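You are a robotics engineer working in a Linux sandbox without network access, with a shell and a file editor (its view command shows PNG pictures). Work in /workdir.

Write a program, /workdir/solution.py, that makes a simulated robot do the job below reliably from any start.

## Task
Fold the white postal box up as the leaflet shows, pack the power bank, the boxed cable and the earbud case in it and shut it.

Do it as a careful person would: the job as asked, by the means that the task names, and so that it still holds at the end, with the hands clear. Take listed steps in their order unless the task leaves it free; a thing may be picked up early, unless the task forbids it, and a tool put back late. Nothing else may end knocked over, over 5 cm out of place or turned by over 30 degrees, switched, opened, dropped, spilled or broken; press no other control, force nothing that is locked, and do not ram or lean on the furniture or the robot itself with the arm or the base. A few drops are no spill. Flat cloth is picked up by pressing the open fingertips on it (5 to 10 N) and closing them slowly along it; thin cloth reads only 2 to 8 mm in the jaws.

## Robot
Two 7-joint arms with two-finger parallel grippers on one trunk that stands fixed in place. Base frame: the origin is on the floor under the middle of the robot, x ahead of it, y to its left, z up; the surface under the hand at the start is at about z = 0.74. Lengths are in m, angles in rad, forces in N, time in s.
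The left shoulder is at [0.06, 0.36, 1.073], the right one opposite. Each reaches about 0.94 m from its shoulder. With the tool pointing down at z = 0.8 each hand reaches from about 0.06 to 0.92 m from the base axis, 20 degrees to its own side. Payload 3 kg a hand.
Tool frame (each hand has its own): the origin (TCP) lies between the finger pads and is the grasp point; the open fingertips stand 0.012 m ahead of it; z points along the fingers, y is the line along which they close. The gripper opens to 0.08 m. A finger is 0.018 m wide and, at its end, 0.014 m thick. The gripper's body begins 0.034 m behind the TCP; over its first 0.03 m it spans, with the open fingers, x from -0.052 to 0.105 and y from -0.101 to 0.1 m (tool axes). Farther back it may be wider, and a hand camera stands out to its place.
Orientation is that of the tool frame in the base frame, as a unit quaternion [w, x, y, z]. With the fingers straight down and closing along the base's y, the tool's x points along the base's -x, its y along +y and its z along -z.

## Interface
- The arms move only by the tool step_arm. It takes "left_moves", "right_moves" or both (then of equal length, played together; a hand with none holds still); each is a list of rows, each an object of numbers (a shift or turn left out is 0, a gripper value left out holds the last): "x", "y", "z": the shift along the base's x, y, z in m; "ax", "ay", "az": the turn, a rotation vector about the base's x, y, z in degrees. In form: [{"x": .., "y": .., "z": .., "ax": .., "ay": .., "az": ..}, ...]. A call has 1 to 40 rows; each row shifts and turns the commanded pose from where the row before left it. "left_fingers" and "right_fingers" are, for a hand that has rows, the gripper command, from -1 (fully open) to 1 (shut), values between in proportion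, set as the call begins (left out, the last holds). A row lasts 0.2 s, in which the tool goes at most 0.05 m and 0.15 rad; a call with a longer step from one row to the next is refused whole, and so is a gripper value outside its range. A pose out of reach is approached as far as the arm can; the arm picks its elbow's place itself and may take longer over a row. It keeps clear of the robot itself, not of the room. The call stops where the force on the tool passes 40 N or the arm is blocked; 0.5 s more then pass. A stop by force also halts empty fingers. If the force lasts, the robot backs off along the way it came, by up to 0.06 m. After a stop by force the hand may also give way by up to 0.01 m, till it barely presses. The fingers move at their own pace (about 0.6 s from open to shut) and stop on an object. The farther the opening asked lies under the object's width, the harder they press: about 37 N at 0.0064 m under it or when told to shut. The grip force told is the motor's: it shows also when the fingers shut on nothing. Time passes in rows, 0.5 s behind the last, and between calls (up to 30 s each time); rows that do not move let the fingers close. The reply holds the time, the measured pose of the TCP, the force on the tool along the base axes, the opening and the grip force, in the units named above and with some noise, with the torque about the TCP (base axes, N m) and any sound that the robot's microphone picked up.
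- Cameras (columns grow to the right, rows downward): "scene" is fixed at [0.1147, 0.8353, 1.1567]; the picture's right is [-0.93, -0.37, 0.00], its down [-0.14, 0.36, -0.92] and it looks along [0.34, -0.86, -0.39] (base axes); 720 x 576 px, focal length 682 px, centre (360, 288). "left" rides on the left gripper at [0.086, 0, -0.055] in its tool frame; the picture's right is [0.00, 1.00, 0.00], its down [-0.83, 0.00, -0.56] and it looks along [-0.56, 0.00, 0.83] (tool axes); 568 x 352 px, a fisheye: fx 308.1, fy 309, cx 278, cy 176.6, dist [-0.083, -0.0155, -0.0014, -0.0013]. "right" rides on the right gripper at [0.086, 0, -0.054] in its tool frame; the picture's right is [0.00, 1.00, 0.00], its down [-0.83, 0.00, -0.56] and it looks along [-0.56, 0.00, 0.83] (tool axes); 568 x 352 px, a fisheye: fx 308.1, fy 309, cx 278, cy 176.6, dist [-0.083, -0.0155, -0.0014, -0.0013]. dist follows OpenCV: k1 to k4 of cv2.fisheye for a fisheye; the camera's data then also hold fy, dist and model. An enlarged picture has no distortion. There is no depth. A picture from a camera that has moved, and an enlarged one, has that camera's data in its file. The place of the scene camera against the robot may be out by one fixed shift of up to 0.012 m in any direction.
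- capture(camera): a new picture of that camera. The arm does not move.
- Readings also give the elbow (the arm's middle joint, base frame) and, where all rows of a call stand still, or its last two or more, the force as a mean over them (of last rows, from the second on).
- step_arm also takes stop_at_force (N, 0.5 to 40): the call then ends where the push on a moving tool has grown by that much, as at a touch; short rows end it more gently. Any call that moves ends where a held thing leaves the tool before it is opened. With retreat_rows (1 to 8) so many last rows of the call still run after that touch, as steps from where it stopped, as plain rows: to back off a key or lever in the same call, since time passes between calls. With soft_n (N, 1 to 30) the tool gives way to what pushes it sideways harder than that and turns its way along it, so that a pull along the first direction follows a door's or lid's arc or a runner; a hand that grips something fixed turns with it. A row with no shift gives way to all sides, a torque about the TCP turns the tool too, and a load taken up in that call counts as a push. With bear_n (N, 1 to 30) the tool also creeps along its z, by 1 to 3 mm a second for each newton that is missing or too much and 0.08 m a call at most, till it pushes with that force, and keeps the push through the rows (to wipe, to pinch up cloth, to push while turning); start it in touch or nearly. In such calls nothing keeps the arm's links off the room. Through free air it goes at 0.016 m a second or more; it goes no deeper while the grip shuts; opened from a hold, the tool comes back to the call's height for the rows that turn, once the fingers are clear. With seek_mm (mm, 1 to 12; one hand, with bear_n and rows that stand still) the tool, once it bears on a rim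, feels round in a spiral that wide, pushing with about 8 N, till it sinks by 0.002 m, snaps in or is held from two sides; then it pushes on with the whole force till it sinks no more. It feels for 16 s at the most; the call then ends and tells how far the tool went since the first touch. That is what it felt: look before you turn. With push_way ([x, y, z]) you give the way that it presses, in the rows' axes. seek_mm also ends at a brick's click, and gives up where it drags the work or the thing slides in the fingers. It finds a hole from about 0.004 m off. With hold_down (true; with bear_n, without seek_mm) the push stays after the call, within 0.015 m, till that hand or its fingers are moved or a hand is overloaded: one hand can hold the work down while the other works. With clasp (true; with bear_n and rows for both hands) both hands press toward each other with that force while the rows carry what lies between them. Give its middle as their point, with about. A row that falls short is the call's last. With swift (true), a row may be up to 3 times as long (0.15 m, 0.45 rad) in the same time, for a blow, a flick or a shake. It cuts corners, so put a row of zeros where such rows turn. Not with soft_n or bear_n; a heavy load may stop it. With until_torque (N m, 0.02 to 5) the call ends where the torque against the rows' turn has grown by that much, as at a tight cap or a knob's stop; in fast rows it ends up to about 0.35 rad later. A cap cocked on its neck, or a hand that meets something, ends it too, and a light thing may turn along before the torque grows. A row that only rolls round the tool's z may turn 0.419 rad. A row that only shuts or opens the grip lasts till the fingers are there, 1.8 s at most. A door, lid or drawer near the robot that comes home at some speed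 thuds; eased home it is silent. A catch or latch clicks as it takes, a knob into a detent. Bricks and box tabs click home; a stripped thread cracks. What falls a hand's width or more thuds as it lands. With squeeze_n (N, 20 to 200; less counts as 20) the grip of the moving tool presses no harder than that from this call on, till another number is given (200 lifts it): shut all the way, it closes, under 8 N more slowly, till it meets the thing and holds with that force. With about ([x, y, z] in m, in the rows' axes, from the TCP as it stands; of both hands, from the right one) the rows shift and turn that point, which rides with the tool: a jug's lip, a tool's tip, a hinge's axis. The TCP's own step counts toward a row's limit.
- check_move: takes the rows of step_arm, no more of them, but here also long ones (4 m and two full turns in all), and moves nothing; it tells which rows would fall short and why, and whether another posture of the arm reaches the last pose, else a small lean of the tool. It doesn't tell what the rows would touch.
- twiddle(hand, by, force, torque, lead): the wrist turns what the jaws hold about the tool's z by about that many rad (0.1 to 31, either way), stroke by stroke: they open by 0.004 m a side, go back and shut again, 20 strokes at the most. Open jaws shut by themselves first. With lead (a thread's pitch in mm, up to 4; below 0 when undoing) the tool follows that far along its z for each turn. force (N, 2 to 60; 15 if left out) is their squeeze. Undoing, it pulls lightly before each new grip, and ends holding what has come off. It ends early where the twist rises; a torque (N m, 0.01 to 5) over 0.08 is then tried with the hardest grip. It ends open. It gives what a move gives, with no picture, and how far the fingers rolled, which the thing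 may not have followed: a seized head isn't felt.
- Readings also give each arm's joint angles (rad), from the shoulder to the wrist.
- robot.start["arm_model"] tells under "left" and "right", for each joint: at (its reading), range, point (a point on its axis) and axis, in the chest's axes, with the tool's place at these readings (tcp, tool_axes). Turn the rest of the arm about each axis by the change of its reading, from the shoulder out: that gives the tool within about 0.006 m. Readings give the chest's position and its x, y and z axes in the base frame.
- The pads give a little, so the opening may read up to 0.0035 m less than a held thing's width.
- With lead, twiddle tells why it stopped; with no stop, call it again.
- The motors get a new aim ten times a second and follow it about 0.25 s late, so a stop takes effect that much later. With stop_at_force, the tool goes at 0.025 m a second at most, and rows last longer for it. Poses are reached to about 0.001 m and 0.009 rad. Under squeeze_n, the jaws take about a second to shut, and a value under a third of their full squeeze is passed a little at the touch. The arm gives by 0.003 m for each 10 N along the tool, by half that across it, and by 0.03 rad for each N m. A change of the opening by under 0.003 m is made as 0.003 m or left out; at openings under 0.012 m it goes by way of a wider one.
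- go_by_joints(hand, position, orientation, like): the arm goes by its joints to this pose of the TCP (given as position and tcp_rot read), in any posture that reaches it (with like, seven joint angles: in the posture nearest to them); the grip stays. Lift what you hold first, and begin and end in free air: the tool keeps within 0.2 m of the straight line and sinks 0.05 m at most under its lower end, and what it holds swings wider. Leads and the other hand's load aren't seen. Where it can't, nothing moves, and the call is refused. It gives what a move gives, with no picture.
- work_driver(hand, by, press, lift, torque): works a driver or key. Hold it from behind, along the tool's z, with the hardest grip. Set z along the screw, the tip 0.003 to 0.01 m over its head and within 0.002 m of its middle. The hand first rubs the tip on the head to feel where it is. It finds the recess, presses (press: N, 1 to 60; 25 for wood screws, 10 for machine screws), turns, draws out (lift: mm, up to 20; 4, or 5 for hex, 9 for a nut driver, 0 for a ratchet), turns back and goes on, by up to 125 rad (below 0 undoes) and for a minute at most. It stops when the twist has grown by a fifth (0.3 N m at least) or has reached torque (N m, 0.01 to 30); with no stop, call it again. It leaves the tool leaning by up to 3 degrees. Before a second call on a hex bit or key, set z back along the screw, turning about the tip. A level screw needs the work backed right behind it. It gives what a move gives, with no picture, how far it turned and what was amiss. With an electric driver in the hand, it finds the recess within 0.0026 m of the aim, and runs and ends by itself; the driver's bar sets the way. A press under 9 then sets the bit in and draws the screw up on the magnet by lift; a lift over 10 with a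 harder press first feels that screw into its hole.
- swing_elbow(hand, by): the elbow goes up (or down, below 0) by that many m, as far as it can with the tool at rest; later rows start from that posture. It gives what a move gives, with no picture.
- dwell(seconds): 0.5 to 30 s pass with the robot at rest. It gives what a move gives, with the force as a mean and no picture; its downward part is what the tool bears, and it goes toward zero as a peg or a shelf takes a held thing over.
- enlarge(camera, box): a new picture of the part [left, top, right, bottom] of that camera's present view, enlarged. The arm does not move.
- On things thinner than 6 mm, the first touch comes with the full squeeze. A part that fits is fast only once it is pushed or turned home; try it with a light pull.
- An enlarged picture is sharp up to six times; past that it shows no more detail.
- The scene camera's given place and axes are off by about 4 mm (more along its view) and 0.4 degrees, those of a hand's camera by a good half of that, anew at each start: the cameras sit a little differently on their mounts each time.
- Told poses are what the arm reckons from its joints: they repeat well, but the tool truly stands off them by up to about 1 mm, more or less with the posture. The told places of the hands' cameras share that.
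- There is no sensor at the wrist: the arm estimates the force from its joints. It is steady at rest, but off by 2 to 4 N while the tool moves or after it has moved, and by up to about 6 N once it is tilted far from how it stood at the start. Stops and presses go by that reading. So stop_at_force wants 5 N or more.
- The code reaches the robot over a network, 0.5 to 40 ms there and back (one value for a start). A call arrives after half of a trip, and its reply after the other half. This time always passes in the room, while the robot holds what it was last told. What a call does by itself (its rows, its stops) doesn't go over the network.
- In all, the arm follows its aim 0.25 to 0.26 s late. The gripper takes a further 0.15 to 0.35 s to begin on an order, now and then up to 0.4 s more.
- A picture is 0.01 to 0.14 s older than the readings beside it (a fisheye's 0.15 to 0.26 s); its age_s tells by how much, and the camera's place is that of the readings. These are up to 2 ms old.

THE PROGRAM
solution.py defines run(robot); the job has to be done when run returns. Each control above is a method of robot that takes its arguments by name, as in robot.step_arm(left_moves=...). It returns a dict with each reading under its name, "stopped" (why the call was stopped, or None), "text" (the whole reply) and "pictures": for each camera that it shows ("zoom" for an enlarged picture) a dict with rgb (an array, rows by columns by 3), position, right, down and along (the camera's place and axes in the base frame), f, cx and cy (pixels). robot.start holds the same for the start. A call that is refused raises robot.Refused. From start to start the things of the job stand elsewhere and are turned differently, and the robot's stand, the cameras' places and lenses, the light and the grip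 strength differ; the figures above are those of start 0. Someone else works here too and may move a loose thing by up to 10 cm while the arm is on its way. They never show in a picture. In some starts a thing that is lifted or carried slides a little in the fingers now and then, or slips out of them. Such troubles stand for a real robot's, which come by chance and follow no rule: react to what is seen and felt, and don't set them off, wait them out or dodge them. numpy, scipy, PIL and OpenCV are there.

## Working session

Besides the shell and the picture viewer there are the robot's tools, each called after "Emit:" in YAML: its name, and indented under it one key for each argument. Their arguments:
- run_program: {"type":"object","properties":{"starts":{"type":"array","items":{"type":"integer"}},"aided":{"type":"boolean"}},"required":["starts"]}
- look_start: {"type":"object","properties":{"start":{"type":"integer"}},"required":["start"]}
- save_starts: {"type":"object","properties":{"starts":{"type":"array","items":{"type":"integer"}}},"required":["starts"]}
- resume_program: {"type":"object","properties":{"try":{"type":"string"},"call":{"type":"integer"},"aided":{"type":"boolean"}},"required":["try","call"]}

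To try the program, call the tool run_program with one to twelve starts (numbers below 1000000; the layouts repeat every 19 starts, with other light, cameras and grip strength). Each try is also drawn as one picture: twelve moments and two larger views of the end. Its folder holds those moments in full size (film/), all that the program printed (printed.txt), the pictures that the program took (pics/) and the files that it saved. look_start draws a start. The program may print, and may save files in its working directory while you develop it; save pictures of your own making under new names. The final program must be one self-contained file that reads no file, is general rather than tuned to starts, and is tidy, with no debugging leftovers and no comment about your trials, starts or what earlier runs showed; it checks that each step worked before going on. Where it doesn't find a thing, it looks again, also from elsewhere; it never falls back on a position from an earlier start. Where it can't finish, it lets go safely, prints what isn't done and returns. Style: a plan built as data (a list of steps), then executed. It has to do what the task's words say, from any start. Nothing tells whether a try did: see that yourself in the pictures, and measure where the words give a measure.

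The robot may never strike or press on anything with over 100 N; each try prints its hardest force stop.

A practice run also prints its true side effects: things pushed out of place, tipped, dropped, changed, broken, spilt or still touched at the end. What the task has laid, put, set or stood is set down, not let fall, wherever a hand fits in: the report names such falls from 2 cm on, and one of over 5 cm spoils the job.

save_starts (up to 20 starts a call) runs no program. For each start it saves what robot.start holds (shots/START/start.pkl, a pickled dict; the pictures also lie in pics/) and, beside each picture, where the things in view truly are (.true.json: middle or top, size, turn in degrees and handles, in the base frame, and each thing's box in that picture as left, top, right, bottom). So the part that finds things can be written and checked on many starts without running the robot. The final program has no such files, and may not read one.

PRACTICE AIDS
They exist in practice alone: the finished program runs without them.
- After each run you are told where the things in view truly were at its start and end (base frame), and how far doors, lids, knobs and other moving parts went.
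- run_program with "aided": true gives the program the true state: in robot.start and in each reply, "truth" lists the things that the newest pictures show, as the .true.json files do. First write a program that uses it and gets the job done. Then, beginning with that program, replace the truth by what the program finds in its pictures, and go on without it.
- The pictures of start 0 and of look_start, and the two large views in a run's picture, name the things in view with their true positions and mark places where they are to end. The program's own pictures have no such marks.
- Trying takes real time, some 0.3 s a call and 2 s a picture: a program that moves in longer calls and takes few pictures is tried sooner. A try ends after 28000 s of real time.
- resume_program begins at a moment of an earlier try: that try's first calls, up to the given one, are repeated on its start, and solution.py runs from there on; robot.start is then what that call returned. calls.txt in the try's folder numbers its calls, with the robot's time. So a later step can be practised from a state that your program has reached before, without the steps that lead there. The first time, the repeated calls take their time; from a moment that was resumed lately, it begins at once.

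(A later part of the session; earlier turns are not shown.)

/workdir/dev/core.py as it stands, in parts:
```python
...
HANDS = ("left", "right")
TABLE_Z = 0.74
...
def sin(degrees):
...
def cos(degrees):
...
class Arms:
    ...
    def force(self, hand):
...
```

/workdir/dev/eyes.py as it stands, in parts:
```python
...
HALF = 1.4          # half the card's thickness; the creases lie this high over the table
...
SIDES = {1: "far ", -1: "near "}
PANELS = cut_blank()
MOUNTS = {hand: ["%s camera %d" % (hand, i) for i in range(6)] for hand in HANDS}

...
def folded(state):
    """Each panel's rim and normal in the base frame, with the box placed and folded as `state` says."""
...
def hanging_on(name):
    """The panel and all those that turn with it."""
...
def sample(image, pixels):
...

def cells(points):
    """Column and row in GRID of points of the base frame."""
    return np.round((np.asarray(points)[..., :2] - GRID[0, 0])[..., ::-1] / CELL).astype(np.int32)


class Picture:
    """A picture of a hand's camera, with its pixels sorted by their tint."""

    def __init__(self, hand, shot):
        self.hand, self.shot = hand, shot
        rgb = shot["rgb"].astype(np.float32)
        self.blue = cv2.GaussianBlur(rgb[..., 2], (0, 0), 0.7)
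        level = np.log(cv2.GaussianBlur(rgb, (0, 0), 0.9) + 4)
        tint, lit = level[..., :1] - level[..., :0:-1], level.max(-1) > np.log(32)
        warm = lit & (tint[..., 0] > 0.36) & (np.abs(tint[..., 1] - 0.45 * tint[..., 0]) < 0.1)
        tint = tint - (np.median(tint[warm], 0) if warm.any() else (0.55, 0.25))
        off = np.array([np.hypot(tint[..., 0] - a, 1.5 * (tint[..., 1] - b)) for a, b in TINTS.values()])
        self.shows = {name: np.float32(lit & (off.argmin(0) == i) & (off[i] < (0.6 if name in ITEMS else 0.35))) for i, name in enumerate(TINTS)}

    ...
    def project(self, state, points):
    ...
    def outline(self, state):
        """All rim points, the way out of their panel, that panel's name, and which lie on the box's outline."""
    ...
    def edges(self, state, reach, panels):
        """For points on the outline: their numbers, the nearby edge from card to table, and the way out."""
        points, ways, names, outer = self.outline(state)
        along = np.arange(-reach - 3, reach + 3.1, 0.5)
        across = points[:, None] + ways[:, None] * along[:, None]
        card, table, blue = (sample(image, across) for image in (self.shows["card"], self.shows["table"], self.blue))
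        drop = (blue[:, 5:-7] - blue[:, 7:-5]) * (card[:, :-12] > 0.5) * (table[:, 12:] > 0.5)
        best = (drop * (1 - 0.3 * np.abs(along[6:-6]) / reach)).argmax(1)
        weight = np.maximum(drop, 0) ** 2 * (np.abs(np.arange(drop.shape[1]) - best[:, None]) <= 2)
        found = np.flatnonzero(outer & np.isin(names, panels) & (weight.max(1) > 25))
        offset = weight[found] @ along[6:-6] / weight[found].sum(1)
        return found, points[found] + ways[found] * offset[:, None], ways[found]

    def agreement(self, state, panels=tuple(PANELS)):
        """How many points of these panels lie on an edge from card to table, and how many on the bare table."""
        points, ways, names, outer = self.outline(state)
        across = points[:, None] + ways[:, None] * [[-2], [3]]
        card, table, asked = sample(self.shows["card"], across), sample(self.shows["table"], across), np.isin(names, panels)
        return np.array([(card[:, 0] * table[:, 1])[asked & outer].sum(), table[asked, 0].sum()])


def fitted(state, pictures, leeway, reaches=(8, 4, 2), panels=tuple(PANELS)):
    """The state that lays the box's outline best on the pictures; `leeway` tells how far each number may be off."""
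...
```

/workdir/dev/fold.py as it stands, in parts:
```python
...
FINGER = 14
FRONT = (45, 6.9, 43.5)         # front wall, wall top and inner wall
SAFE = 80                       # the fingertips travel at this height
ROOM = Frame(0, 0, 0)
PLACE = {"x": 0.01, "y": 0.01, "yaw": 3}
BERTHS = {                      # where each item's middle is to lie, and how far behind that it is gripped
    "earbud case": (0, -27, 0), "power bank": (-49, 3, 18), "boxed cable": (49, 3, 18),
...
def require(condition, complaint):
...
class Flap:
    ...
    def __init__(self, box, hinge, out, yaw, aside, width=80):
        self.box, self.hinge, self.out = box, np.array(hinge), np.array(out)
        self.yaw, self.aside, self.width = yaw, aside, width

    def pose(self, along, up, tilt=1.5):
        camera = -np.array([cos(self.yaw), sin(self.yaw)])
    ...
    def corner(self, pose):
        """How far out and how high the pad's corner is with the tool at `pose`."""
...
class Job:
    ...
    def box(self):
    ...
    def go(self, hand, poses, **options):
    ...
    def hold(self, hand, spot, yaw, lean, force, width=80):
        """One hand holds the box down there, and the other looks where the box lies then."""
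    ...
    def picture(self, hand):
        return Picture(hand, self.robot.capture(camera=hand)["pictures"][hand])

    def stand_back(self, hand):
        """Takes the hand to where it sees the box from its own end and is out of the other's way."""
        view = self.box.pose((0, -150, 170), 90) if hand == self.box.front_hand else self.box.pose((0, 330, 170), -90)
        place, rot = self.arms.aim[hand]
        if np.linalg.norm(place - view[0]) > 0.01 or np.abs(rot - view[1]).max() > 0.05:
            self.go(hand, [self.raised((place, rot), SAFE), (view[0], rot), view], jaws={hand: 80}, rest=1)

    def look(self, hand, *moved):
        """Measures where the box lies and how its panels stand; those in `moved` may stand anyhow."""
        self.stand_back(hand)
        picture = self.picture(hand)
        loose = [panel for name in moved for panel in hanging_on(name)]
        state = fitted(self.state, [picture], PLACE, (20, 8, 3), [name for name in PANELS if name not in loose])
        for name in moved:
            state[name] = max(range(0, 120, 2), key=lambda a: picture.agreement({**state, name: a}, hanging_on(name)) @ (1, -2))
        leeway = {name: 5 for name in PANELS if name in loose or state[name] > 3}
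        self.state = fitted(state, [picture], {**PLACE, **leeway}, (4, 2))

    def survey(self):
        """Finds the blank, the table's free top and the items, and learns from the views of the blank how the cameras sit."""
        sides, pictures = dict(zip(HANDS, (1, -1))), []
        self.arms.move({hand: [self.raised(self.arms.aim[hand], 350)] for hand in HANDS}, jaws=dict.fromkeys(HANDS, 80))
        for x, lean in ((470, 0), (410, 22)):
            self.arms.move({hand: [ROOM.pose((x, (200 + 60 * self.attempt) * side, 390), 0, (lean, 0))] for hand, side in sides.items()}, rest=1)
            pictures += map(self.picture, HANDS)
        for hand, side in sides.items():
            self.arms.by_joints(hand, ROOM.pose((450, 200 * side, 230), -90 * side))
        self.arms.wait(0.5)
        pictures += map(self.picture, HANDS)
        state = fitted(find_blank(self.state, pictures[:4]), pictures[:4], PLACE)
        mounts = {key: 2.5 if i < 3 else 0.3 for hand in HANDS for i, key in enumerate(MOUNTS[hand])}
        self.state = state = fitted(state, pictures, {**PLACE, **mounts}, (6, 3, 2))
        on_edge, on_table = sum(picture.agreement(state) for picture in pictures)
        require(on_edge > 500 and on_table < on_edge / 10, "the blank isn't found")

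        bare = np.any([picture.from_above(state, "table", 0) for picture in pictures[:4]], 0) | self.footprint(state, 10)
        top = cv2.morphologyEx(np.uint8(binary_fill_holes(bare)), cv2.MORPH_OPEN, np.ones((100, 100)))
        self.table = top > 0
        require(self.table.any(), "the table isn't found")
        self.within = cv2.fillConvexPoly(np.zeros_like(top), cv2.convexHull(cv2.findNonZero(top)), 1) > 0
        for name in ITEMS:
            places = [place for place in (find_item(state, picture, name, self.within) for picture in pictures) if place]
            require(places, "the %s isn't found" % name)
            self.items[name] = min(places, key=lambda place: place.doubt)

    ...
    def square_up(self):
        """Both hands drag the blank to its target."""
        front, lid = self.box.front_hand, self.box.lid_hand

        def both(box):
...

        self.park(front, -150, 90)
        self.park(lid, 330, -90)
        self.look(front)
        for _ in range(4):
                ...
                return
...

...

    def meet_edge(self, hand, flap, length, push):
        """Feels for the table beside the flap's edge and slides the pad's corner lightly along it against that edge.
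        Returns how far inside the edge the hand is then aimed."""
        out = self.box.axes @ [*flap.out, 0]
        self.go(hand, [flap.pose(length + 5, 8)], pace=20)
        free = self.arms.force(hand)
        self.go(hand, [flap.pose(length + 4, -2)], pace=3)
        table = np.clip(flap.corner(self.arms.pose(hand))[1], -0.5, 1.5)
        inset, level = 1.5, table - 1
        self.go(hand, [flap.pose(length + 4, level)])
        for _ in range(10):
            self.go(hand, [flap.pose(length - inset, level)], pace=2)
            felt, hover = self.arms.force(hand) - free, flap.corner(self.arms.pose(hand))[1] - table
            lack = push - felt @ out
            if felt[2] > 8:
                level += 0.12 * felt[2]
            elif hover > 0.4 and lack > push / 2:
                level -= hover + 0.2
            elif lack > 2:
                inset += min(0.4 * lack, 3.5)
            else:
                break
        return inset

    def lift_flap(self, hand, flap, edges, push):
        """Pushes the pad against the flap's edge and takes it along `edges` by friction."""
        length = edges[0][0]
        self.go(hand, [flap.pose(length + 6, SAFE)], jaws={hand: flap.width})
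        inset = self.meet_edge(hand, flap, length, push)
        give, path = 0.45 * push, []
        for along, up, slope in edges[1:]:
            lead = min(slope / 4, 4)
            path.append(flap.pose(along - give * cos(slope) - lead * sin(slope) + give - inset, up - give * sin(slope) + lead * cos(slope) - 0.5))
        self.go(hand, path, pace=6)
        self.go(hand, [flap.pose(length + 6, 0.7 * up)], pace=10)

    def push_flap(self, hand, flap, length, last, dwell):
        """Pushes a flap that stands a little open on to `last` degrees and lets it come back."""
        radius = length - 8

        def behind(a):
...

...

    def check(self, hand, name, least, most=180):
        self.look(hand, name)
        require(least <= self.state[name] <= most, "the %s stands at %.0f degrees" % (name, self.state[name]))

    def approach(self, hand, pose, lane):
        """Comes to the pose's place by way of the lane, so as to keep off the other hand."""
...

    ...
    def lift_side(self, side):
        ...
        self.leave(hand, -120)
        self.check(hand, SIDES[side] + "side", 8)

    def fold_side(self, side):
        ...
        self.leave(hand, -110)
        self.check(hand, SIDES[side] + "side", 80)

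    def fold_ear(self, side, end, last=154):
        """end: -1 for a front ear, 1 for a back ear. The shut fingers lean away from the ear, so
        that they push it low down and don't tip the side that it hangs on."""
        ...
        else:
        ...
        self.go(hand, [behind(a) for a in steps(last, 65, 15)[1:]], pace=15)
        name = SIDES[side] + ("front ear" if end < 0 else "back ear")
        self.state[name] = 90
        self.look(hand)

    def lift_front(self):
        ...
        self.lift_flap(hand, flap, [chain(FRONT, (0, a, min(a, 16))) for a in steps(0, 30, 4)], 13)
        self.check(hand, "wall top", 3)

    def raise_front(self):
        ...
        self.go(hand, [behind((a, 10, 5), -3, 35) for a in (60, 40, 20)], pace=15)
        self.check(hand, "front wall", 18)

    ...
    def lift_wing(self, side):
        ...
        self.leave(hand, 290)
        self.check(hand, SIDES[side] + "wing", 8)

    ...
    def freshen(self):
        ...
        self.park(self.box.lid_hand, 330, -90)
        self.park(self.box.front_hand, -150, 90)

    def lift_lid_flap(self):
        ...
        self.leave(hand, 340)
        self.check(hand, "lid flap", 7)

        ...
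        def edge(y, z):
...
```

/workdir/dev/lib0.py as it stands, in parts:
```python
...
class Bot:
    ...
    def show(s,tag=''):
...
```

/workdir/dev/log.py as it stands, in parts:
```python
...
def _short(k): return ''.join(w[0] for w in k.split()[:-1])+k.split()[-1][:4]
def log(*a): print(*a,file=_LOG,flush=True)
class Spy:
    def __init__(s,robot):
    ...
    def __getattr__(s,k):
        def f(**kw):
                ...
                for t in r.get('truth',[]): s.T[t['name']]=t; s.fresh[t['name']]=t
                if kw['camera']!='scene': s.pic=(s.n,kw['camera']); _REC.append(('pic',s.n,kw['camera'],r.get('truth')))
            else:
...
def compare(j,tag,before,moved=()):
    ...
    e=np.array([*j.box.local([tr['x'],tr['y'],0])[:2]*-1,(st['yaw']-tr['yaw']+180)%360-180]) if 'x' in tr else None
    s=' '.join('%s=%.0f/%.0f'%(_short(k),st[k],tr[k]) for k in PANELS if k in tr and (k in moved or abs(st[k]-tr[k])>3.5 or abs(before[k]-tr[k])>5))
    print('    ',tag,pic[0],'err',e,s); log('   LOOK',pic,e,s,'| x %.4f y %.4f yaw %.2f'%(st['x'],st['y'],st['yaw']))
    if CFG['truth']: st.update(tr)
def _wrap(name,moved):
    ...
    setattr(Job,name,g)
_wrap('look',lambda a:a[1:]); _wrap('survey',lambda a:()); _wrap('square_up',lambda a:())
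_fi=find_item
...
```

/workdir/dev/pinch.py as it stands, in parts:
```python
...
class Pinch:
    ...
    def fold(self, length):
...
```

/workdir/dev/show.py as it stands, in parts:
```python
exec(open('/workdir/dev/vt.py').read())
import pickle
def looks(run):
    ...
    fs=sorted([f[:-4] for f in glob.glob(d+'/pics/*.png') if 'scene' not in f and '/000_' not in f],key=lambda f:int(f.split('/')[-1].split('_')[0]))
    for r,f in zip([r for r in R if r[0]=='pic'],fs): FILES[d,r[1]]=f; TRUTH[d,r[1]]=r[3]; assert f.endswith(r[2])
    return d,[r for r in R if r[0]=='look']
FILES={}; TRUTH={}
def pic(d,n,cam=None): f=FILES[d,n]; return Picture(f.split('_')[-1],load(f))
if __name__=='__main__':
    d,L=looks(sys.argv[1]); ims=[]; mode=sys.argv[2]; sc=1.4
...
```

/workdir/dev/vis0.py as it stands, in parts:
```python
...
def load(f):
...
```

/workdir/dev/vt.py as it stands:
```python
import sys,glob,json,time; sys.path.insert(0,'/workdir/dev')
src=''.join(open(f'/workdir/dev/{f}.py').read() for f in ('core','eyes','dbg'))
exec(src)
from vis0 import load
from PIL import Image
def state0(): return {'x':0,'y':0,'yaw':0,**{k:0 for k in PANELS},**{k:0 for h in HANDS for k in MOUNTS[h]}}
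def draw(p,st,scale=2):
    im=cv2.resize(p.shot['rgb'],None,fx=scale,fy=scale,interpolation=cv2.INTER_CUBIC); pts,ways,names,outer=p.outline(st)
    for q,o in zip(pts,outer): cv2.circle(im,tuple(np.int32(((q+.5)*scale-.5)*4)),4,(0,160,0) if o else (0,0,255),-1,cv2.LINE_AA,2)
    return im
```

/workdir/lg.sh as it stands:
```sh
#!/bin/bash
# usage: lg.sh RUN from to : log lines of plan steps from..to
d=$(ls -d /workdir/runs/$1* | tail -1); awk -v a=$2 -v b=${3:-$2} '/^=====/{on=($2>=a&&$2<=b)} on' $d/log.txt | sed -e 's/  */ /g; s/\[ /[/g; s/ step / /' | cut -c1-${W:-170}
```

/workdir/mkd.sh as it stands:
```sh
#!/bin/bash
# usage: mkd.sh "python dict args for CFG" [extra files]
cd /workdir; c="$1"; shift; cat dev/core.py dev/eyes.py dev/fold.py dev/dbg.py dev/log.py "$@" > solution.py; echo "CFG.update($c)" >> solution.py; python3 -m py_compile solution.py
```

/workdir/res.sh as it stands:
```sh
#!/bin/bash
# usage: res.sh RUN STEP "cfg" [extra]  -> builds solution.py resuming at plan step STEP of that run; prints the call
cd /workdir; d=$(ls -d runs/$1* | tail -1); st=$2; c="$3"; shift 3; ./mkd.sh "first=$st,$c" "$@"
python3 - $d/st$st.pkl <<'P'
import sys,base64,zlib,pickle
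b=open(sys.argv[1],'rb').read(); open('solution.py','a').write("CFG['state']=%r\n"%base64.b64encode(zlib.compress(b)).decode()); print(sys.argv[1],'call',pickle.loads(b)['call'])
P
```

View /workdir/pics/t.png

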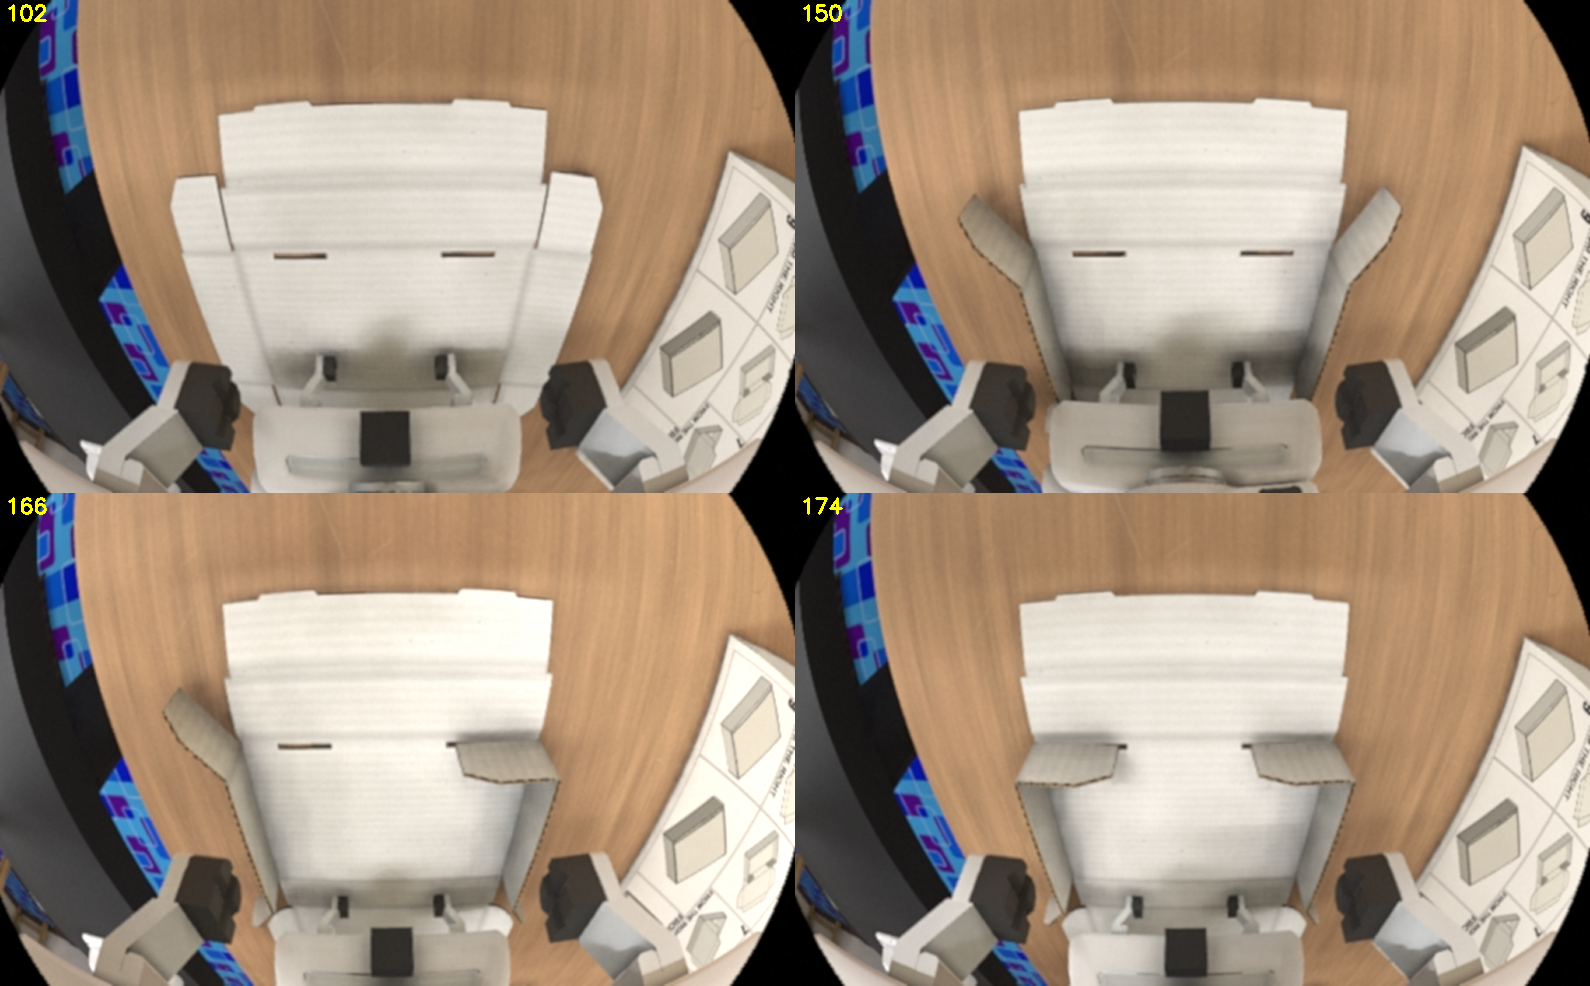

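```bash
cd /workdir && python3 - <<'E'
s=open('dev/eyes.py').read()
s=s.replace('''        points, ways, names, outer = self.outline(state)
        across = points[:, None] + ways[:, None] * [[-2], [3]]
        card, table, asked = sample(self.shows["card"], across), sample(self.shows["table"], across), np.isin(names, panels)
        return np.array([(card[:, 0] * table[:, 1])[asked & outer].sum(), table[asked, 0].sum()])
''','''        points, ways, names, _ = self.outline(state)
        across = (points[:, None] + ways[:, None] * [[-5], [-2], [2]])[np.isin(names, panels)]
        card, table, blue = (sample(image, across) for image in (self.shows["card"], self.shows["table"], self.blue))
        drop = np.clip(4 * (1 - blue[:, 2] / (blue[:, 1] + 1)), 0, 1)
        return np.array([card[:, 1] @ drop, table[:, 0] @ table[:, 1]])
''').replace("lie on an edge from card to table,","lie on an edge of the card,")
s+='''

def measured(state, pictures, moved):
    """The state brought up to date with the pictures; the panels in `moved` may stand at any angle."""
    loose = [panel for name in moved for panel in hanging_on(name)]
    state = fitted(state, pictures, PLACE, (20, 8, 3), [name for name in PANELS if name not in loose])
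    for name in moved:
        own = set(hanging_on(name)).difference(*(hanging_on(other) for other in moved if other in hanging_on(name)[1:]))
        state[name] = max(range(-60 if "ear" in name.split() else 0, 124, 2),
                          key=lambda a: sum(picture.agreement({**state, name: a}, list(own)) for picture in pictures) @ (1, -2))
    return fitted(state, pictures, {**PLACE, **{name: 4 for name in PANELS if name in moved or abs(state[name]) > 3}}, (4, 2))
'''
s=s.replace('MOUNTS = {','PLACE = {"x": 0.01, "y": 0.01, "yaw": 3}\nMOUNTS = {')
open('dev/eyes.py','w').write(s)
s=open('dev/fold.py').read()
s=s.replace('PLACE = {"x": 0.01, "y": 0.01, "yaw": 3}\n','')
a=s.index('        picture = self.picture(hand)\n        loose'); b=s.index('    def survey')
s=s[:a]+'        self.state = measured(self.state, [self.picture(hand)], moved)\n\n'+s[b:]
s=s.replace('''    def check(self, hand, name, least, most=180):
        self.look(hand, name)
        require(least <= self.state[name] <= most,''','''    def check(self, hand, name, least, *others):
        self.look(hand, name, *others)
        require(least <= self.state[name],''')
s=s.replace('''SIDES[side] + "side", 80)''','''SIDES[side] + "side", 80, SIDES[side] + "front ear", SIDES[side] + "back ear")''')
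s=s.replace('''        name = SIDES[side] + ("front ear" if end < 0 else "back ear")
        self.state[name] = 90
        self.look(hand)
''','''        self.check(hand, SIDES[side] + ("front ear" if end < 0 else "back ear"), 78)
''')
s=s.replace('self.box.pose((0, -150, 170), 90) if','self.box.pose((0, -125, 170), 90) if').replace('front, -150, 90','front, -125, 90').replace('front_hand, -150, 90','front_hand, -125, 90')
open('dev/fold.py','w').write(s)
E
cat > dev/re.py <<'E'
src=open('/workdir/dev/show.py').read().replace("__name__=='__main__'","False"); exec(src)
sh=lambda k: ''.join(w[0] for w in k.split()[:-1])+k.split()[-1][:4]
for run in sys.argv[1:]:
    d,L=looks(run); print(d)
    for _,n,cam,moved,before,est,tr in L:
        if not moved: moved=[k for k in PANELS if 'ear' in k.split() and k in tr and abs(tr[k])>60 and abs(before[k]-tr[k])>30 or (k.endswith('front ear') and tr.get(k,0)>60 and tr.get('front wall',0)<5)]
        if moved and moved[0].endswith('side') and tr[moved[0]]>60: moved=(moved[0],moved[0][:-4]+'front ear',moved[0][:-4]+'back ear')
        if not moved: continue
        t0=time.time(); st=measured(before,[pic(d,n)],moved)
        print(n,np.array([1000*(st['x']-tr['x']),1000*(st['y']-tr['y']),(st['yaw']-tr['yaw']+180)%360-180]),' '.join('%s=%.0f/%.0f'%(sh(k),st[k],tr[k]) for k in PANELS if k in tr and (k in moved or abs(st[k]-tr[k])>3.5)),'%.1fs'%(time.time()-t0))
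E
mv dev/re.py dev/redo.py; python3 dev/redo.py 073; ./res.sh 073 9 "truth=False,last=21"
```

```text
/workdir/runs/073_start7
102 [ 1.  -1.6 -0.1] fside=13/12 0.7s
119 [ 0.8 -1.1 -0.2] nside=20/24 0.6s
139 [ 1.6 -1.3 -0.2] fside=92/92 ffear=-28/-30 fbear=106/-30 1.0s
150 [ 0.5 -2.2 -0.2] fbear=-35/-30 nside=93/94 nfear=-36/-37 nbear=-36/-37 1.1s
runs/073_start7/st9.pkl call 175
```

```bash
cd /workdir && python3 - <<'E'
s=open('dev/eyes.py').read()
s=s.replace('''        state[name] = max(range(-60 if "ear" in name.split() else 0, 124, 2),
''','''        state[name] = max(range(*moved[name], 2),
''').replace("the panels in `moved` may stand at any angle.","`moved` gives, for panels that were moved, the angles to try.")
open('dev/eyes.py','w').write(s)
s=open('dev/fold.py').read()
s=s.replace('''    def look(self, hand, *moved):
        """Measures where the box lies and how its panels stand; those in `moved` may stand anyhow."""''','''    def look(self, hand, moved=()):
        """Measures where the box lies and how its panels stand."""''')
s=s.replace('''    def check(self, hand, name, least, *others):
        self.look(hand, name, *others)
''','''    def check(self, hand, name, least, lowest=0, others=()):
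        self.look(hand, {name: (lowest, 124), **dict(others)})
''')
s=s.replace('''80, SIDES[side] + "front ear", SIDES[side] + "back ear")''','''80, others={SIDES[side] + ear: (-60, 10) for ear in ("front ear", "back ear")})''')
s=s.replace('''"back ear"), 78)''','''"back ear"), 78, -60)''')
open('dev/fold.py','w').write(s)
s=open('dev/log.py').read()
s=s.replace("_wrap('look',lambda a:a[1:])","_wrap('look',lambda a:a[1] if len(a)>1 else ())")
s=s.replace("""for k in PANELS if k in tr and (k in moved or abs(st[k]-tr[k])>3.5 or abs(before[k]-tr[k])>5))""","""for k in PANELS if k in tr and (k in moved or abs(st[k]-tr[k])>5))+''.join(' %s=%.0f/?'%(_short(k),st[k]) for k in moved if k not in tr)""")
s=s.replace("    print('    ',tag,pic[0],'err',e,s); log(","    if moved or s or e is None or abs(e[:2]).max()>2.5 or abs(e[2])>0.5 or tag=='survey': print('    ',tag,pic[0],e,s)\n    log(")
open('dev/log.py','w').write(s)
E
./res.sh 073 9 "truth=False,last=21"
```

```text
runs/073_start7/st9.pkl call 175
```

Emit:
resume_program:
  try: "073_start7"
  call: 175
  aided: true

```text
start 7: the program ran to its end; ended at 383 s after 55 calls; force stops 1, the hardest at 40 N; side effects: none; picture: runs/074_start7/film.png
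truly, at the start (base frame, m): white postal box middle [0.511, 0.1, 0.741], turned 178.0 degrees; power bank middle [0.564, 0.424, 0.75], turned -126.0 degrees; white postal box inside top [0.511, 0.098, 0.743], turned 178.0 degrees; boxed cable middle [0.449, -0.3, 0.75], turned -57.0 degrees; earbud case middle [0.679, -0.266, 0.75], turned -43.0 degrees; white postal box lid flap middle [0.501, -0.183, 0.741], turned to 0.0 degrees (shut 90.0, open 0.0); white postal box left lid wing middle [0.618, -0.101, 0.741], turned to 0.0 degrees (shut 90.0, open 0.0); white postal box inner wall middle [0.516, 0.25, 0.741], turned to 0.0 degrees (shut 90.0, open 0.0); white postal box lid middle [0.504, -0.094, 0.741], turned to 0.0 degrees (shut 90.0, open 0.0); white postal box wall top middle [0.516, 0.225, 0.741], turned to -0.0 degrees (shut 90.0, open 0.0); white postal box front wall middle [0.515, 0.199, 0.741], turned to -0.0 degrees (shut 90.0, open 0.0); white postal box left front ear middle [0.639, 0.197, 0.741], turned to -0.0 degrees (shut 90.0, open 0.0); white postal box right front ear middle [0.391, 0.206, 0.741], turned to -0.0 degrees (shut 90.0, open 0.0); white postal box right lid wing middle [0.39, -0.092, 0.741], turned to 0.0 degrees (shut 90.0, open 0.0); white postal box left back ear middle [0.631, -0.003, 0.741], turned to 0.0 degrees (shut 90.0, open 0.0); white postal box back wall middle [0.507, 0.0, 0.741], turned to -0.0 degrees (shut 90.0, open 0.0)
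truly, at the end (base frame, m): white postal box middle [0.503, 0.031, 0.742], turned 179.0 degrees; power bank middle [0.564, 0.424, 0.75], turned -126.0 degrees; white postal box inside top [0.503, 0.03, 0.743], turned 179.0 degrees; boxed cable middle [0.451, -0.383, 0.75], turned -180.0 degrees; earbud case middle [0.699, -0.363, 0.75], turned 0.0 degrees; white postal box back wall middle [0.502, -0.068, 0.741], turned to -0.0 degrees (shut 90.0, open 0.0); white postal box right side middle [0.401, 0.033, 0.764], turned to 88.4 degrees (shut 90.0, open 0.0); white postal box left side middle [0.605, 0.03, 0.764], turned to 87.8 degrees (shut 90.0, open 0.0); white postal box right front ear middle [0.43, 0.105, 0.765], turned to 90.7 degrees (shut 90.0, open 0.0); white postal box left front ear middle [0.578, 0.103, 0.765], turned to 90.3 degrees (shut 90.0, open 0.0); white postal box front wall middle [0.504, 0.131, 0.742], turned to 0.9 degrees (shut 90.0, open 0.0); white postal box left back ear middle [0.617, -0.066, 0.763], turned to -29.6 degrees (shut 90.0, open 0.0); white postal box right back ear middle [0.384, -0.061, 0.763], turned to -36.8 degrees (shut 90.0, open 0.0); white postal box wall top middle [0.505, 0.156, 0.742], turned to 0.9 degrees (shut 90.0, open 0.0); white postal box inner wall middle [0.505, 0.182, 0.744], turned to 1.0 degrees (shut 90.0, open 0.0); white postal box lid middle [0.5, -0.162, 0.741], turned to 0.0 degrees (shut 90.0, open 0.0)
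truly, parts that move: white postal box lid flap turns from 90 (shut) to 0 (open) degrees: 0 at the start, 0 to 0 on the way, 0 at the end; white postal box left lid wing turns from 90 (shut) to 0 (open) degrees: 0 at the start, 0 to 0 on the way, 0 at the end; white postal box inner wall turns from 90 (shut) to 0 (open) degrees: 0 at the start, -0.1 to 1.1 on the way, 1 at the end; white postal box lid turns from 90 (shut) to 0 (open) degrees: 0 at the start, -0.1 to 0.1 on the way, 0 at the end; white postal box wall top turns from 90 (shut) to 0 (open) degrees: -0 at the start, -0 to 1 on the way, 0.9 at the end; white postal box front wall turns from 90 (shut) to 0 (open) degrees: -0 at the start, -0.1 to 1.1 on the way, 0.9 at the end; white postal box left front ear turns from 90 (shut) to 0 (open) degrees: -0 at the start, -55.5 to 154.6 on the way, 90.3 at the end; white postal box right front ear turns from 90 (shut) to 0 (open) degrees: -0 at the start, -65.9 to 155 on the way, 90.7 at the end
9 lift the front call 175 t=279
     look 183 [ 1.1  2.  -0.2] fbear=-36/-30
     look 200 [-0.3  1.1 -0.5] wtop=6/1 fbear=-36/-30
10 raise the front wall call 201 t=309
  the arm stopped: stopped in row 6 (right hand): the force on the tool passed its limit at 40 N (the readings are from after the stop); the commanded pose is now the measured one
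     look 211 [ 0.6  2.  -0.2] fwall=8/1 wtop=-9/1 fbear=-40/-30
  the front wall stands at 8 degrees
     look 219 [ 0.5  2.5 -0. ] fwall=8/1 wtop=-11/1 fbear=-44/-30 nbear=-44/-37
  the front wall stands at 8 degrees
     look 227 [0.6 1.3 0.1] fwall=9/1 wtop=-12/1 fbear=-51/-30 nbear=-44/-37
  the front wall stands at 9 degrees
NOT DONE
```

```bash
cd /workdir && ./lg.sh 074 9 10 | head -36; python3 dev/show.py 074 e 200 211
```

```text
===== 9 lift the front
176 t280 *W [-1.2 -123.2 169.6] F[0 0 -2] o80 L [1.1 105.2 3.3] F[-1 2 19] o80 j6 0.6 0.6
177 t281 *L [-1. 106.6 79.3] F[1 -3 -1] o80 j6 0.6 0.6
178 t282 *L [-0.4 45.8 79. ] F[1 -2 -1] o80 j6 0.6 0.7
179 t283 *L [-0.1 45.7 13. ] F[0 -2 -2] o80 j6 0.6 0.6
180 t285 *L [-0.1 45.2 3.4] F[-4 2 15] o80 j6 0.6 0.6
181 t286 *L [0. 45.1 3.3] F[-1 0 21] o80 j6 0.6 0.6
182 t287 *L [0. 45.1 3.3] F[-2 1 26] o80 j6 0.6 0.6
 LOOK (183, 'left') [1.1 2. -0.2] fbear=-36/-30 | x 0.5029 y 0.0574 yaw 179.37
185 t290 *W [25. -147.4 84. ] F[-3 -1 -1] o60 L [-0.6 42.8 3.3] F[-3 2 25] o80 j6 0.1 0.6
186 t292 *W [25.1 -145.2 12.1] F[1 0 -1] o60 L [-0.5 42.7 3.3] F[-2 1 25] o80 j6 0.4 0.6
187 t294 *W [24.9 -145.1 5.2] F[-1 1 6] o60 L [-0.4 42.8 3.3] F[1 -1 24] o80 j6 0.5 0.6
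188 t295 *W [24.9 -145.1 5.4] F[0 1 2] o60 L [-0.4 42.8 3.3] F[1 -1 24] o80 j6 0.5 0.6
189 t296 *W [25.1 -142.2 5.7] F[-1 -5 1] o60 L [-0.5 42.8 3.3] F[1 -1 24] o80 j6 0.6 0.6
190 t297 *W [25.1 -142.1 5.5] F[0 -6 2] o60 L [-0.5 42.8 3.3] F[1 0 24] o80 j6 0.6 0.6
191 t298 *W [25.1 -142.1 5.5] F[-2 -5 6] o60 L [-0.5 42.9 3.3] F[1 -1 24] o80 j6 0.6 0.6
192 t298 *W [25.2 -142.1 5.5] F[-2 -6 6] o60 L [-0.5 42.9 3.3] F[1 -1 24] o80 j6 0.6 0.6
193 t299 *W [25.2 -142.1 5.4] F[-2 -5 9] o60 L [-0.5 42.9 3.3] F[1 0 24] o80 j6 0.6 0.6
194 t300 *W [25.2 -142. 5.4] F[-2 -6 6] o60 L [-0.5 42.9 3.3] F[1 0 24] o80 j6 0.6 0.6
195 t301 *W [25.2 -141.9 5.4] F[-1 -10 6] o60 L [-0.6 43. 3.3] F[1 0 24] o80 j6 0.6 0.6
196 t301 *W [25.2 -141.5 5.3] F[-3 -13 6] o61 L [-0.6 43.1 3.3] F[1 0 24] o80 j6 0.7 0.6
197 t304 *W [25.2 -119.8 37.2] F[-1 -2 -1] o60 L [-0.6 43.3 3.3] F[0 0 23] o80 j6 0.8 0.6
198 t305 *W [25.1 -147. 29.1] F[-1 1 -1] o60 L [-0.6 43.3 3.3] F[0 1 24] o80 j6 0.8 0.6
199 t309 *W [-0.5 -123.6 170.9] F[0 1 -3] o80 L [-0.6 43.3 3.3] F[0 0 24] o80 j6 1.2 0.6
 LOOK (200, 'left') [-0.3 1.1 -0.5] wtop=6/1 fbear=-36/-30 | x 0.5018 y 0.0576 yaw 178.98
===== 10 raise the front wall
202 t313 *W [-1. -156.4 82.8] F[0 0 -1] o45 L [0.8 43.4 3.3] F[0 1 24] o80 j6 1.2 0.6
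203 t315 *W [-0.8 -154.5 4.1] F[1 0 0] o45 L [0.8 43.4 3.3] F[0 0 24] o80 j6 1.1 0.6
204 t316 *W [-0.3 -146.5 10.8] F[0 0 -2] o45 stopped in row 6 (right hand): the force on the tool passed its limit at 40 N (the readings are from after the stop); the com
205 t317 *W [-0.8 -157.1 82.8] F[0 0 -2] o45 j6 1.1 0.6
206 t319 *W [-0.5 -155.4 4. ] F[0 0 -2] o45 j6 1.1 0.6
207 t325 *W [-0.5 -70.5 97.9] F[-1 0 -3] o45 j6 1.3 0.6
208 t329 dwel j6 1.3 0.6
209 t332 *W [-0.5 -140. 52.1] F[1 0 -2] o45 j6 1.4 0.6
210 t335 *W [-0.4 -124.5 171. ] F[2 1 -2] o80 j6 1.2 0.6
 LOOK (211, 'left') [0.6 2. -0.2] fwall=8/1 wtop=-9/1 fbear=-40/-30 | x 0.5030 y 0.0485 yaw 179.04
```

View /workdir/pics/t.png

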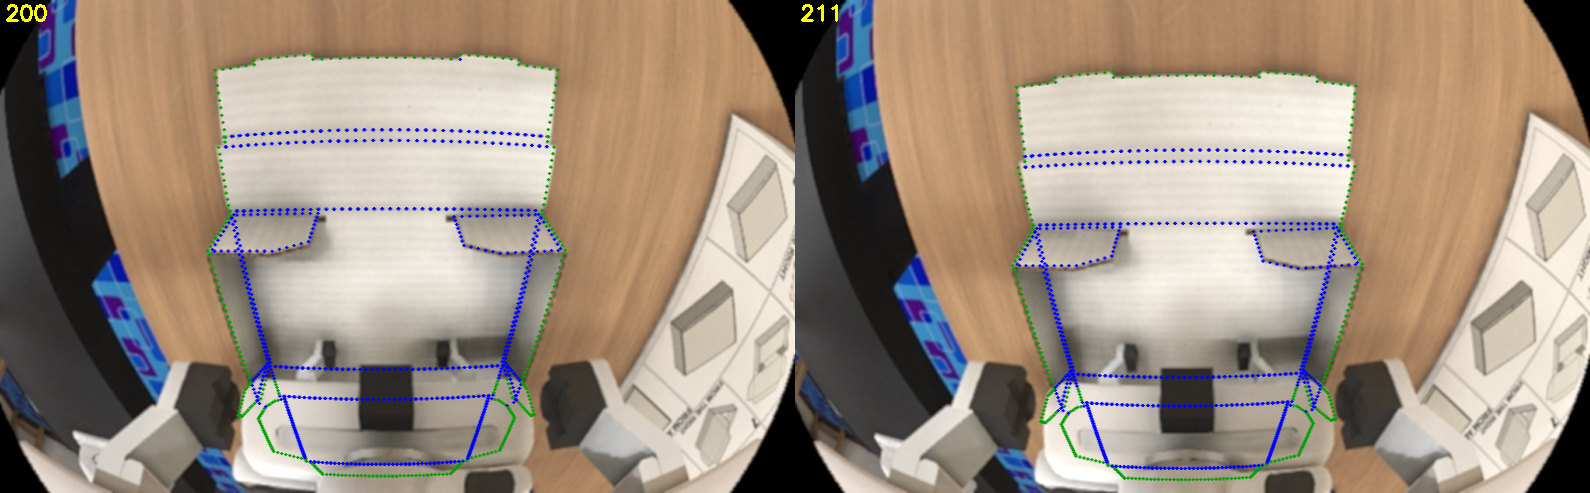

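```bash
cd /workdir && python3 - <<'E'
s=open('dev/eyes.py').read()
s=s.replace('''    def __init__(self, hand, shot):
        self.hand, self.shot = hand, shot
''','''    def __init__(self, hand, shot, state, hidden):
        """`hidden` lists clouds of points behind which nothing can be seen."""
        self.hand, self.shot = hand, shot
''')
s=s.replace('''        warm = lit &''','''        cover = np.zeros(lit.shape, np.uint8)
        for cloud in hidden:
            ahead = cloud[(cloud - shot["position"]) @ shot["along"] > 0.01]
            if len(ahead):
                cv2.fillConvexPoly(cover, cv2.convexHull(np.int32(self.project(state, ahead))), 1)
        lit &= cover == 0
        warm = lit &''')
s=s.replace('''def cells(points):''','''def block(pose, *spans):
    """Points that fill a block, given by its spans in mm along the axes of a tool at `pose`."""
    return pose[0] + np.stack(np.meshgrid(*(np.linspace(*span, 7) for span in spans)), -1).reshape(-1, 3) @ pose[1].T / 1000


def cells(points):''')
open('dev/eyes.py','w').write(s)
s=open('dev/fold.py').read()
s=s.replace('''        return Picture(hand, self.robot.capture(camera=hand)["pictures"][hand])
''','''        own, other = self.arms.pose(hand), self.arms.pose(HANDS[hand == "left"])
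        hidden = [block(other, (-36, 36), (-104, 104), (-125, -32)), block(other, (-55, 55), (-55, 55), (-300, -50))]
        hidden += [block(own, (-11, 11), (38 * side, 66 * side), (-30, 13)) for side in SIDES]
        return Picture(hand, self.robot.capture(camera=hand)["pictures"][hand], self.state, hidden)
''')
a=s.index('    def meet_edge'); b=s.index('    def push_flap')
s=s[:a]+'''    def meet_edge(self, hand, flap, length, push):
        """Feels for the table beside the flap's edge and slides the pad's corner lightly along it against that edge.
        Returns how far inside the edge the hand is then aimed, and the force that it felt in free air."""
        self.go(hand, [flap.pose(length + 5, 8)], pace=20)
        free = self.arms.force(hand)
        self.go(hand, [flap.pose(length + 4, -2)], pace=3)
        table = np.clip(flap.corner(self.arms.pose(hand))[1], -0.5, 1.5)
        inset, level = 1.5, table - 1
        self.go(hand, [flap.pose(length + 4, level)])
        for _ in range(10):
            self.go(hand, [flap.pose(length - inset, level)], pace=2)
            felt, hover = self.arms.force(hand) - free, flap.corner(self.arms.pose(hand))[1] - table
            lack = push - felt @ flap.outward
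            if felt[2] > 8:
                level += 0.12 * felt[2]
            elif hover > 0.4 and lack > push / 2:
                level -= hover + 0.2
            elif lack > 2:
                inset += min(0.4 * lack, 3.5)
            else:
                break
        return inset, free

    def lift_flap(self, hand, flap, edges, push):
        """Pushes the pad against the flap's edge and takes it along `edges` by friction. A stroke that
        slips off early leaves the edge a little higher, which gives the next one a better hold."""
        length, give = edges[0][0], 0.45 * push
        self.go(hand, [flap.pose(length + 6, SAFE)], jaws={hand: flap.width})
        for _ in range(4):
            inset, free = self.meet_edge(hand, flap, length, push)
            path = []
            for along, up, slope in edges[1:]:
                lead = min(slope / 4, 4)
                path.append(flap.pose(along - give * cos(slope) - lead * sin(slope) + give - inset, up - give * sin(slope) + lead * cos(slope) - 0.5))
            self.go(hand, path[:2], pace=6)
            print('     stroke', round(inset, 1), round((self.arms.force(hand) - free) @ flap.outward, 1))
            if (self.arms.force(hand) - free) @ flap.outward > 4:
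                self.go(hand, path[2:], pace=6)
                print('     end', round((self.arms.force(hand) - free) @ flap.outward, 1))
                return self.go(hand, [flap.pose(length + 6, 0.7 * up)], pace=10)
            self.go(hand, [flap.pose(length + 5, edges[2][1])], pace=10)

'''+s[b:]
s=s.replace('''        self.yaw, self.aside, self.width = yaw, aside, width
''','''        self.yaw, self.aside, self.width = yaw, aside, width
        self.outward = box.axes @ [*out, 0]
''')
s=s.replace('''    def approach(''','''    def check_lifted(self, hand, name, least):
        self.look(hand, {name: (0, 124)})
        faces = folded(self.state)
        height = 1000 * (max(faces[panel][0][:, 2].max() for panel in hanging_on(name) if "ear" not in panel.split()) - TABLE_Z) - HALF
        print('     height %.1f' % height)
        require(height >= least, "the %s is lifted by only %.0f mm" % (name, height))

    def approach(''')
s=s.replace('self.check(hand, SIDES[side] + "side", 8)','self.check_lifted(hand, SIDES[side] + "side", 7)')
s=s.replace('self.check(hand, SIDES[side] + "wing", 8)','self.check_lifted(hand, SIDES[side] + "wing", 6)')
s=s.replace('self.check(hand, "wall top", 3)','self.check_lifted(hand, "wall top", 10)').replace('self.check(hand, "front wall", 18)','self.check_lifted(hand, "front wall", 38)').replace('self.check(hand, "lid flap", 7)','self.check_lifted(hand, "lid flap", 6)')
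open('dev/fold.py','w').write(s)
s=open('dev/log.py').read()
s=s.replace("_REC.append(('pic',s.n,kw['camera'],r.get('truth')))","_REC.append(('pic',s.n,kw['camera'],r.get('truth'),{h:s.job.arms.pose(h) for h in HANDS}))")
open('dev/log.py','w').write(s)
s=open('dev/show.py').read()
s=s.replace("TRUTH[d,r[1]]=r[3];","TRUTH[d,r[1]]=r[3]; POSES[d,r[1]]=r[4] if len(r)>4 else None;").replace("FILES={};","FILES={}; POSES={};")
s=s.replace("def pic(d,n,cam=None): f=FILES[d,n]; return Picture(f.split('_')[-1],load(f))","""def pic(d,n,cam=None,st=None):
    f=FILES[d,n]; h=f.split('_')[-1]; P=POSES[d,n]
    if not P: return Picture(h,load(f),state0(),[])
    class A: pose=staticmethod(lambda k:P[k])
    class R: capture=staticmethod(lambda camera:{'pictures':{camera:load(f)}})
    j=Job.__new__(Job); j.arms=A; j.robot=R; j.state=st or state0(); return j.picture(h)""")
open('dev/show.py','w').write(s)
s=open('dev/vt.py').read().replace("('core','eyes','dbg')","('core','eyes','fold','dbg')").replace("im=cv2.resize(p.shot['rgb'],","im=cv2.resize(np.uint8(p.shot['rgb']*(0.6+0.4*sum(p.shows.values()))[...,None]),")
open('dev/vt.py','w').write(s)
E
./res.sh 073 9 "truth=False,last=21"
```

```text
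runs/073_start7/st9.pkl call 175
```

Emit:
resume_program:
  try: "073_start7"
  call: 175
  aided: true

```text
start 7: the program ran to its end; ended at 509 s after 152 calls; force stops 9, the hardest at 52 N; side effects: none; picture: runs/075_start7/film.png
truly, at the start (base frame, m): white postal box middle [0.511, 0.1, 0.741], turned 178.0 degrees; power bank middle [0.564, 0.424, 0.75], turned -126.0 degrees; white postal box inside top [0.511, 0.098, 0.743], turned 178.0 degrees; boxed cable middle [0.449, -0.3, 0.75], turned -57.0 degrees; earbud case middle [0.679, -0.266, 0.75], turned -43.0 degrees; white postal box lid flap middle [0.501, -0.183, 0.741], turned to 0.0 degrees (shut 90.0, open 0.0); white postal box left lid wing middle [0.618, -0.101, 0.741], turned to 0.0 degrees (shut 90.0, open 0.0); white postal box inner wall middle [0.516, 0.25, 0.741], turned to 0.0 degrees (shut 90.0, open 0.0); white postal box lid middle [0.504, -0.094, 0.741], turned to 0.0 degrees (shut 90.0, open 0.0); white postal box wall top middle [0.516, 0.225, 0.741], turned to -0.0 degrees (shut 90.0, open 0.0); white postal box front wall middle [0.515, 0.199, 0.741], turned to -0.0 degrees (shut 90.0, open 0.0); white postal box left front ear middle [0.639, 0.197, 0.741], turned to -0.0 degrees (shut 90.0, open 0.0); white postal box right front ear middle [0.391, 0.206, 0.741], turned to -0.0 degrees (shut 90.0, open 0.0); white postal box right lid wing middle [0.39, -0.092, 0.741], turned to 0.0 degrees (shut 90.0, open 0.0); white postal box left back ear middle [0.631, -0.003, 0.741], turned to 0.0 degrees (shut 90.0, open 0.0); white postal box back wall middle [0.507, 0.0, 0.741], turned to -0.0 degrees (shut 90.0, open 0.0)
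truly, at the end (base frame, m): white postal box middle [0.507, 0.027, 0.742], turned 177.0 degrees; power bank middle [0.564, 0.424, 0.75], turned -126.0 degrees; white postal box inside top [0.506, 0.026, 0.743], turned 177.0 degrees; boxed cable middle [0.451, -0.383, 0.75], turned -180.0 degrees; earbud case middle [0.699, -0.363, 0.75], turned 0.0 degrees; white postal box inner wall middle [0.512, 0.116, 0.801], turned to 17.0 degrees (shut 90.0, open 0.0); white postal box wall top middle [0.513, 0.13, 0.78], turned to 56.6 degrees (shut 90.0, open 0.0); white postal box front wall middle [0.512, 0.118, 0.759], turned to 51.9 degrees (shut 90.0, open 0.0); white postal box lid middle [0.495, -0.166, 0.742], turned to -0.0 degrees (shut 90.0, open 0.0); white postal box right front ear middle [0.438, 0.104, 0.764], turned to 90.5 degrees (shut 90.0, open 0.0); white postal box left front ear middle [0.584, 0.096, 0.764], turned to 89.6 degrees (shut 90.0, open 0.0); white postal box back wall middle [0.501, -0.072, 0.742], turned to -0.0 degrees (shut 90.0, open 0.0); white postal box left back ear middle [0.614, -0.075, 0.764], turned to -29.6 degrees (shut 90.0, open 0.0); white postal box right back ear middle [0.385, -0.059, 0.764], turned to -36.8 degrees (shut 90.0, open 0.0); white postal box right lid wing middle [0.381, -0.162, 0.742], turned to 0.1 degrees (shut 90.0, open 0.0); white postal box left lid wing middle [0.609, -0.175, 0.742], turned to 0.0 degrees (shut 90.0, open 0.0)
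truly, parts that move: white postal box lid flap turns from 90 (shut) to 0 (open) degrees: 0 at the start, 0 to 0.1 on the way, 0.1 at the end; white postal box left lid wing turns from 90 (shut) to 0 (open) degrees: 0 at the start, 0 to 0 on the way, 0 at the end; white postal box inner wall turns from 90 (shut) to 0 (open) degrees: 0 at the start, 0 to 37.7 on the way, 17 at the end; white postal box lid turns from 90 (shut) to 0 (open) degrees: 0 at the start, -0.3 to 0.1 on the way, -0 at the end; white postal box wall top turns from 90 (shut) to 0 (open) degrees: -0 at the start, -0 to 98.1 on the way, 56.6 at the end; white postal box front wall turns from 90 (shut) to 0 (open) degrees: -0 at the start, -0.1 to 91.1 on the way, 51.9 at the end; white postal box left front ear turns from 90 (shut) to 0 (open) degrees: -0 at the start, -0 to 104.8 on the way, 89.6 at the end; white postal box right front ear turns from 90 (shut) to 0 (open) degrees: -0 at the start, -0 to 104.9 on the way, 90.5 at the end
9 lift the front call 175 t=279
     stroke 6.0 0.5
     stroke 6.7 -0.0
     stroke 7.7 12.5
     end 0.6
     look 216 [ 0.   1.6 -0.1] wtop=9/5
     height 8.2
  the wall top is lifted by only 8 mm
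     stroke 8.6 10.3
     end 8.7
     look 232 [ 0.6  2.1 -0.1] wtop=19/14
     height 17.6
10 raise the front wall call 233 t=346
     look 240 [-0.   2.5 -0.2] fwall=37/36
     height 69.4
11 roll the inner wall in call 241 t=368
  the arm stopped: stopped in row 3 (left hand): the held thing left the tool; the commanded pose is now the measured one
     look 270 [ -0.6 -22.6  -0.3] fwall=37/52 wtop=15/57 iwall=0/17
  the arm stopped: stopped in row 7 (left hand): the force on the tool passed its limit at 48 N (the readings are from after the stop); the commanded pose is now the measured one
     look 291 [ -1.6 -22.9  -0.6] fwall=37/52 wtop=15/57 iwall=0/17
  the arm stopped: stopped in row 7 (left hand): the force on the tool passed its limit at 51 N (the readings are from after the stop); the commanded pose is now the measured one
     look 312 [ -1.2 -23.6  -0.1] fwall=37/52 wtop=15/57 iwall=0/17
  the arm stopped: stopped in row 7 (left hand): the force on the tool passed its limit at 47 N (the readings are from after the stop); the commanded pose is now the measured one
NOT DONE
```

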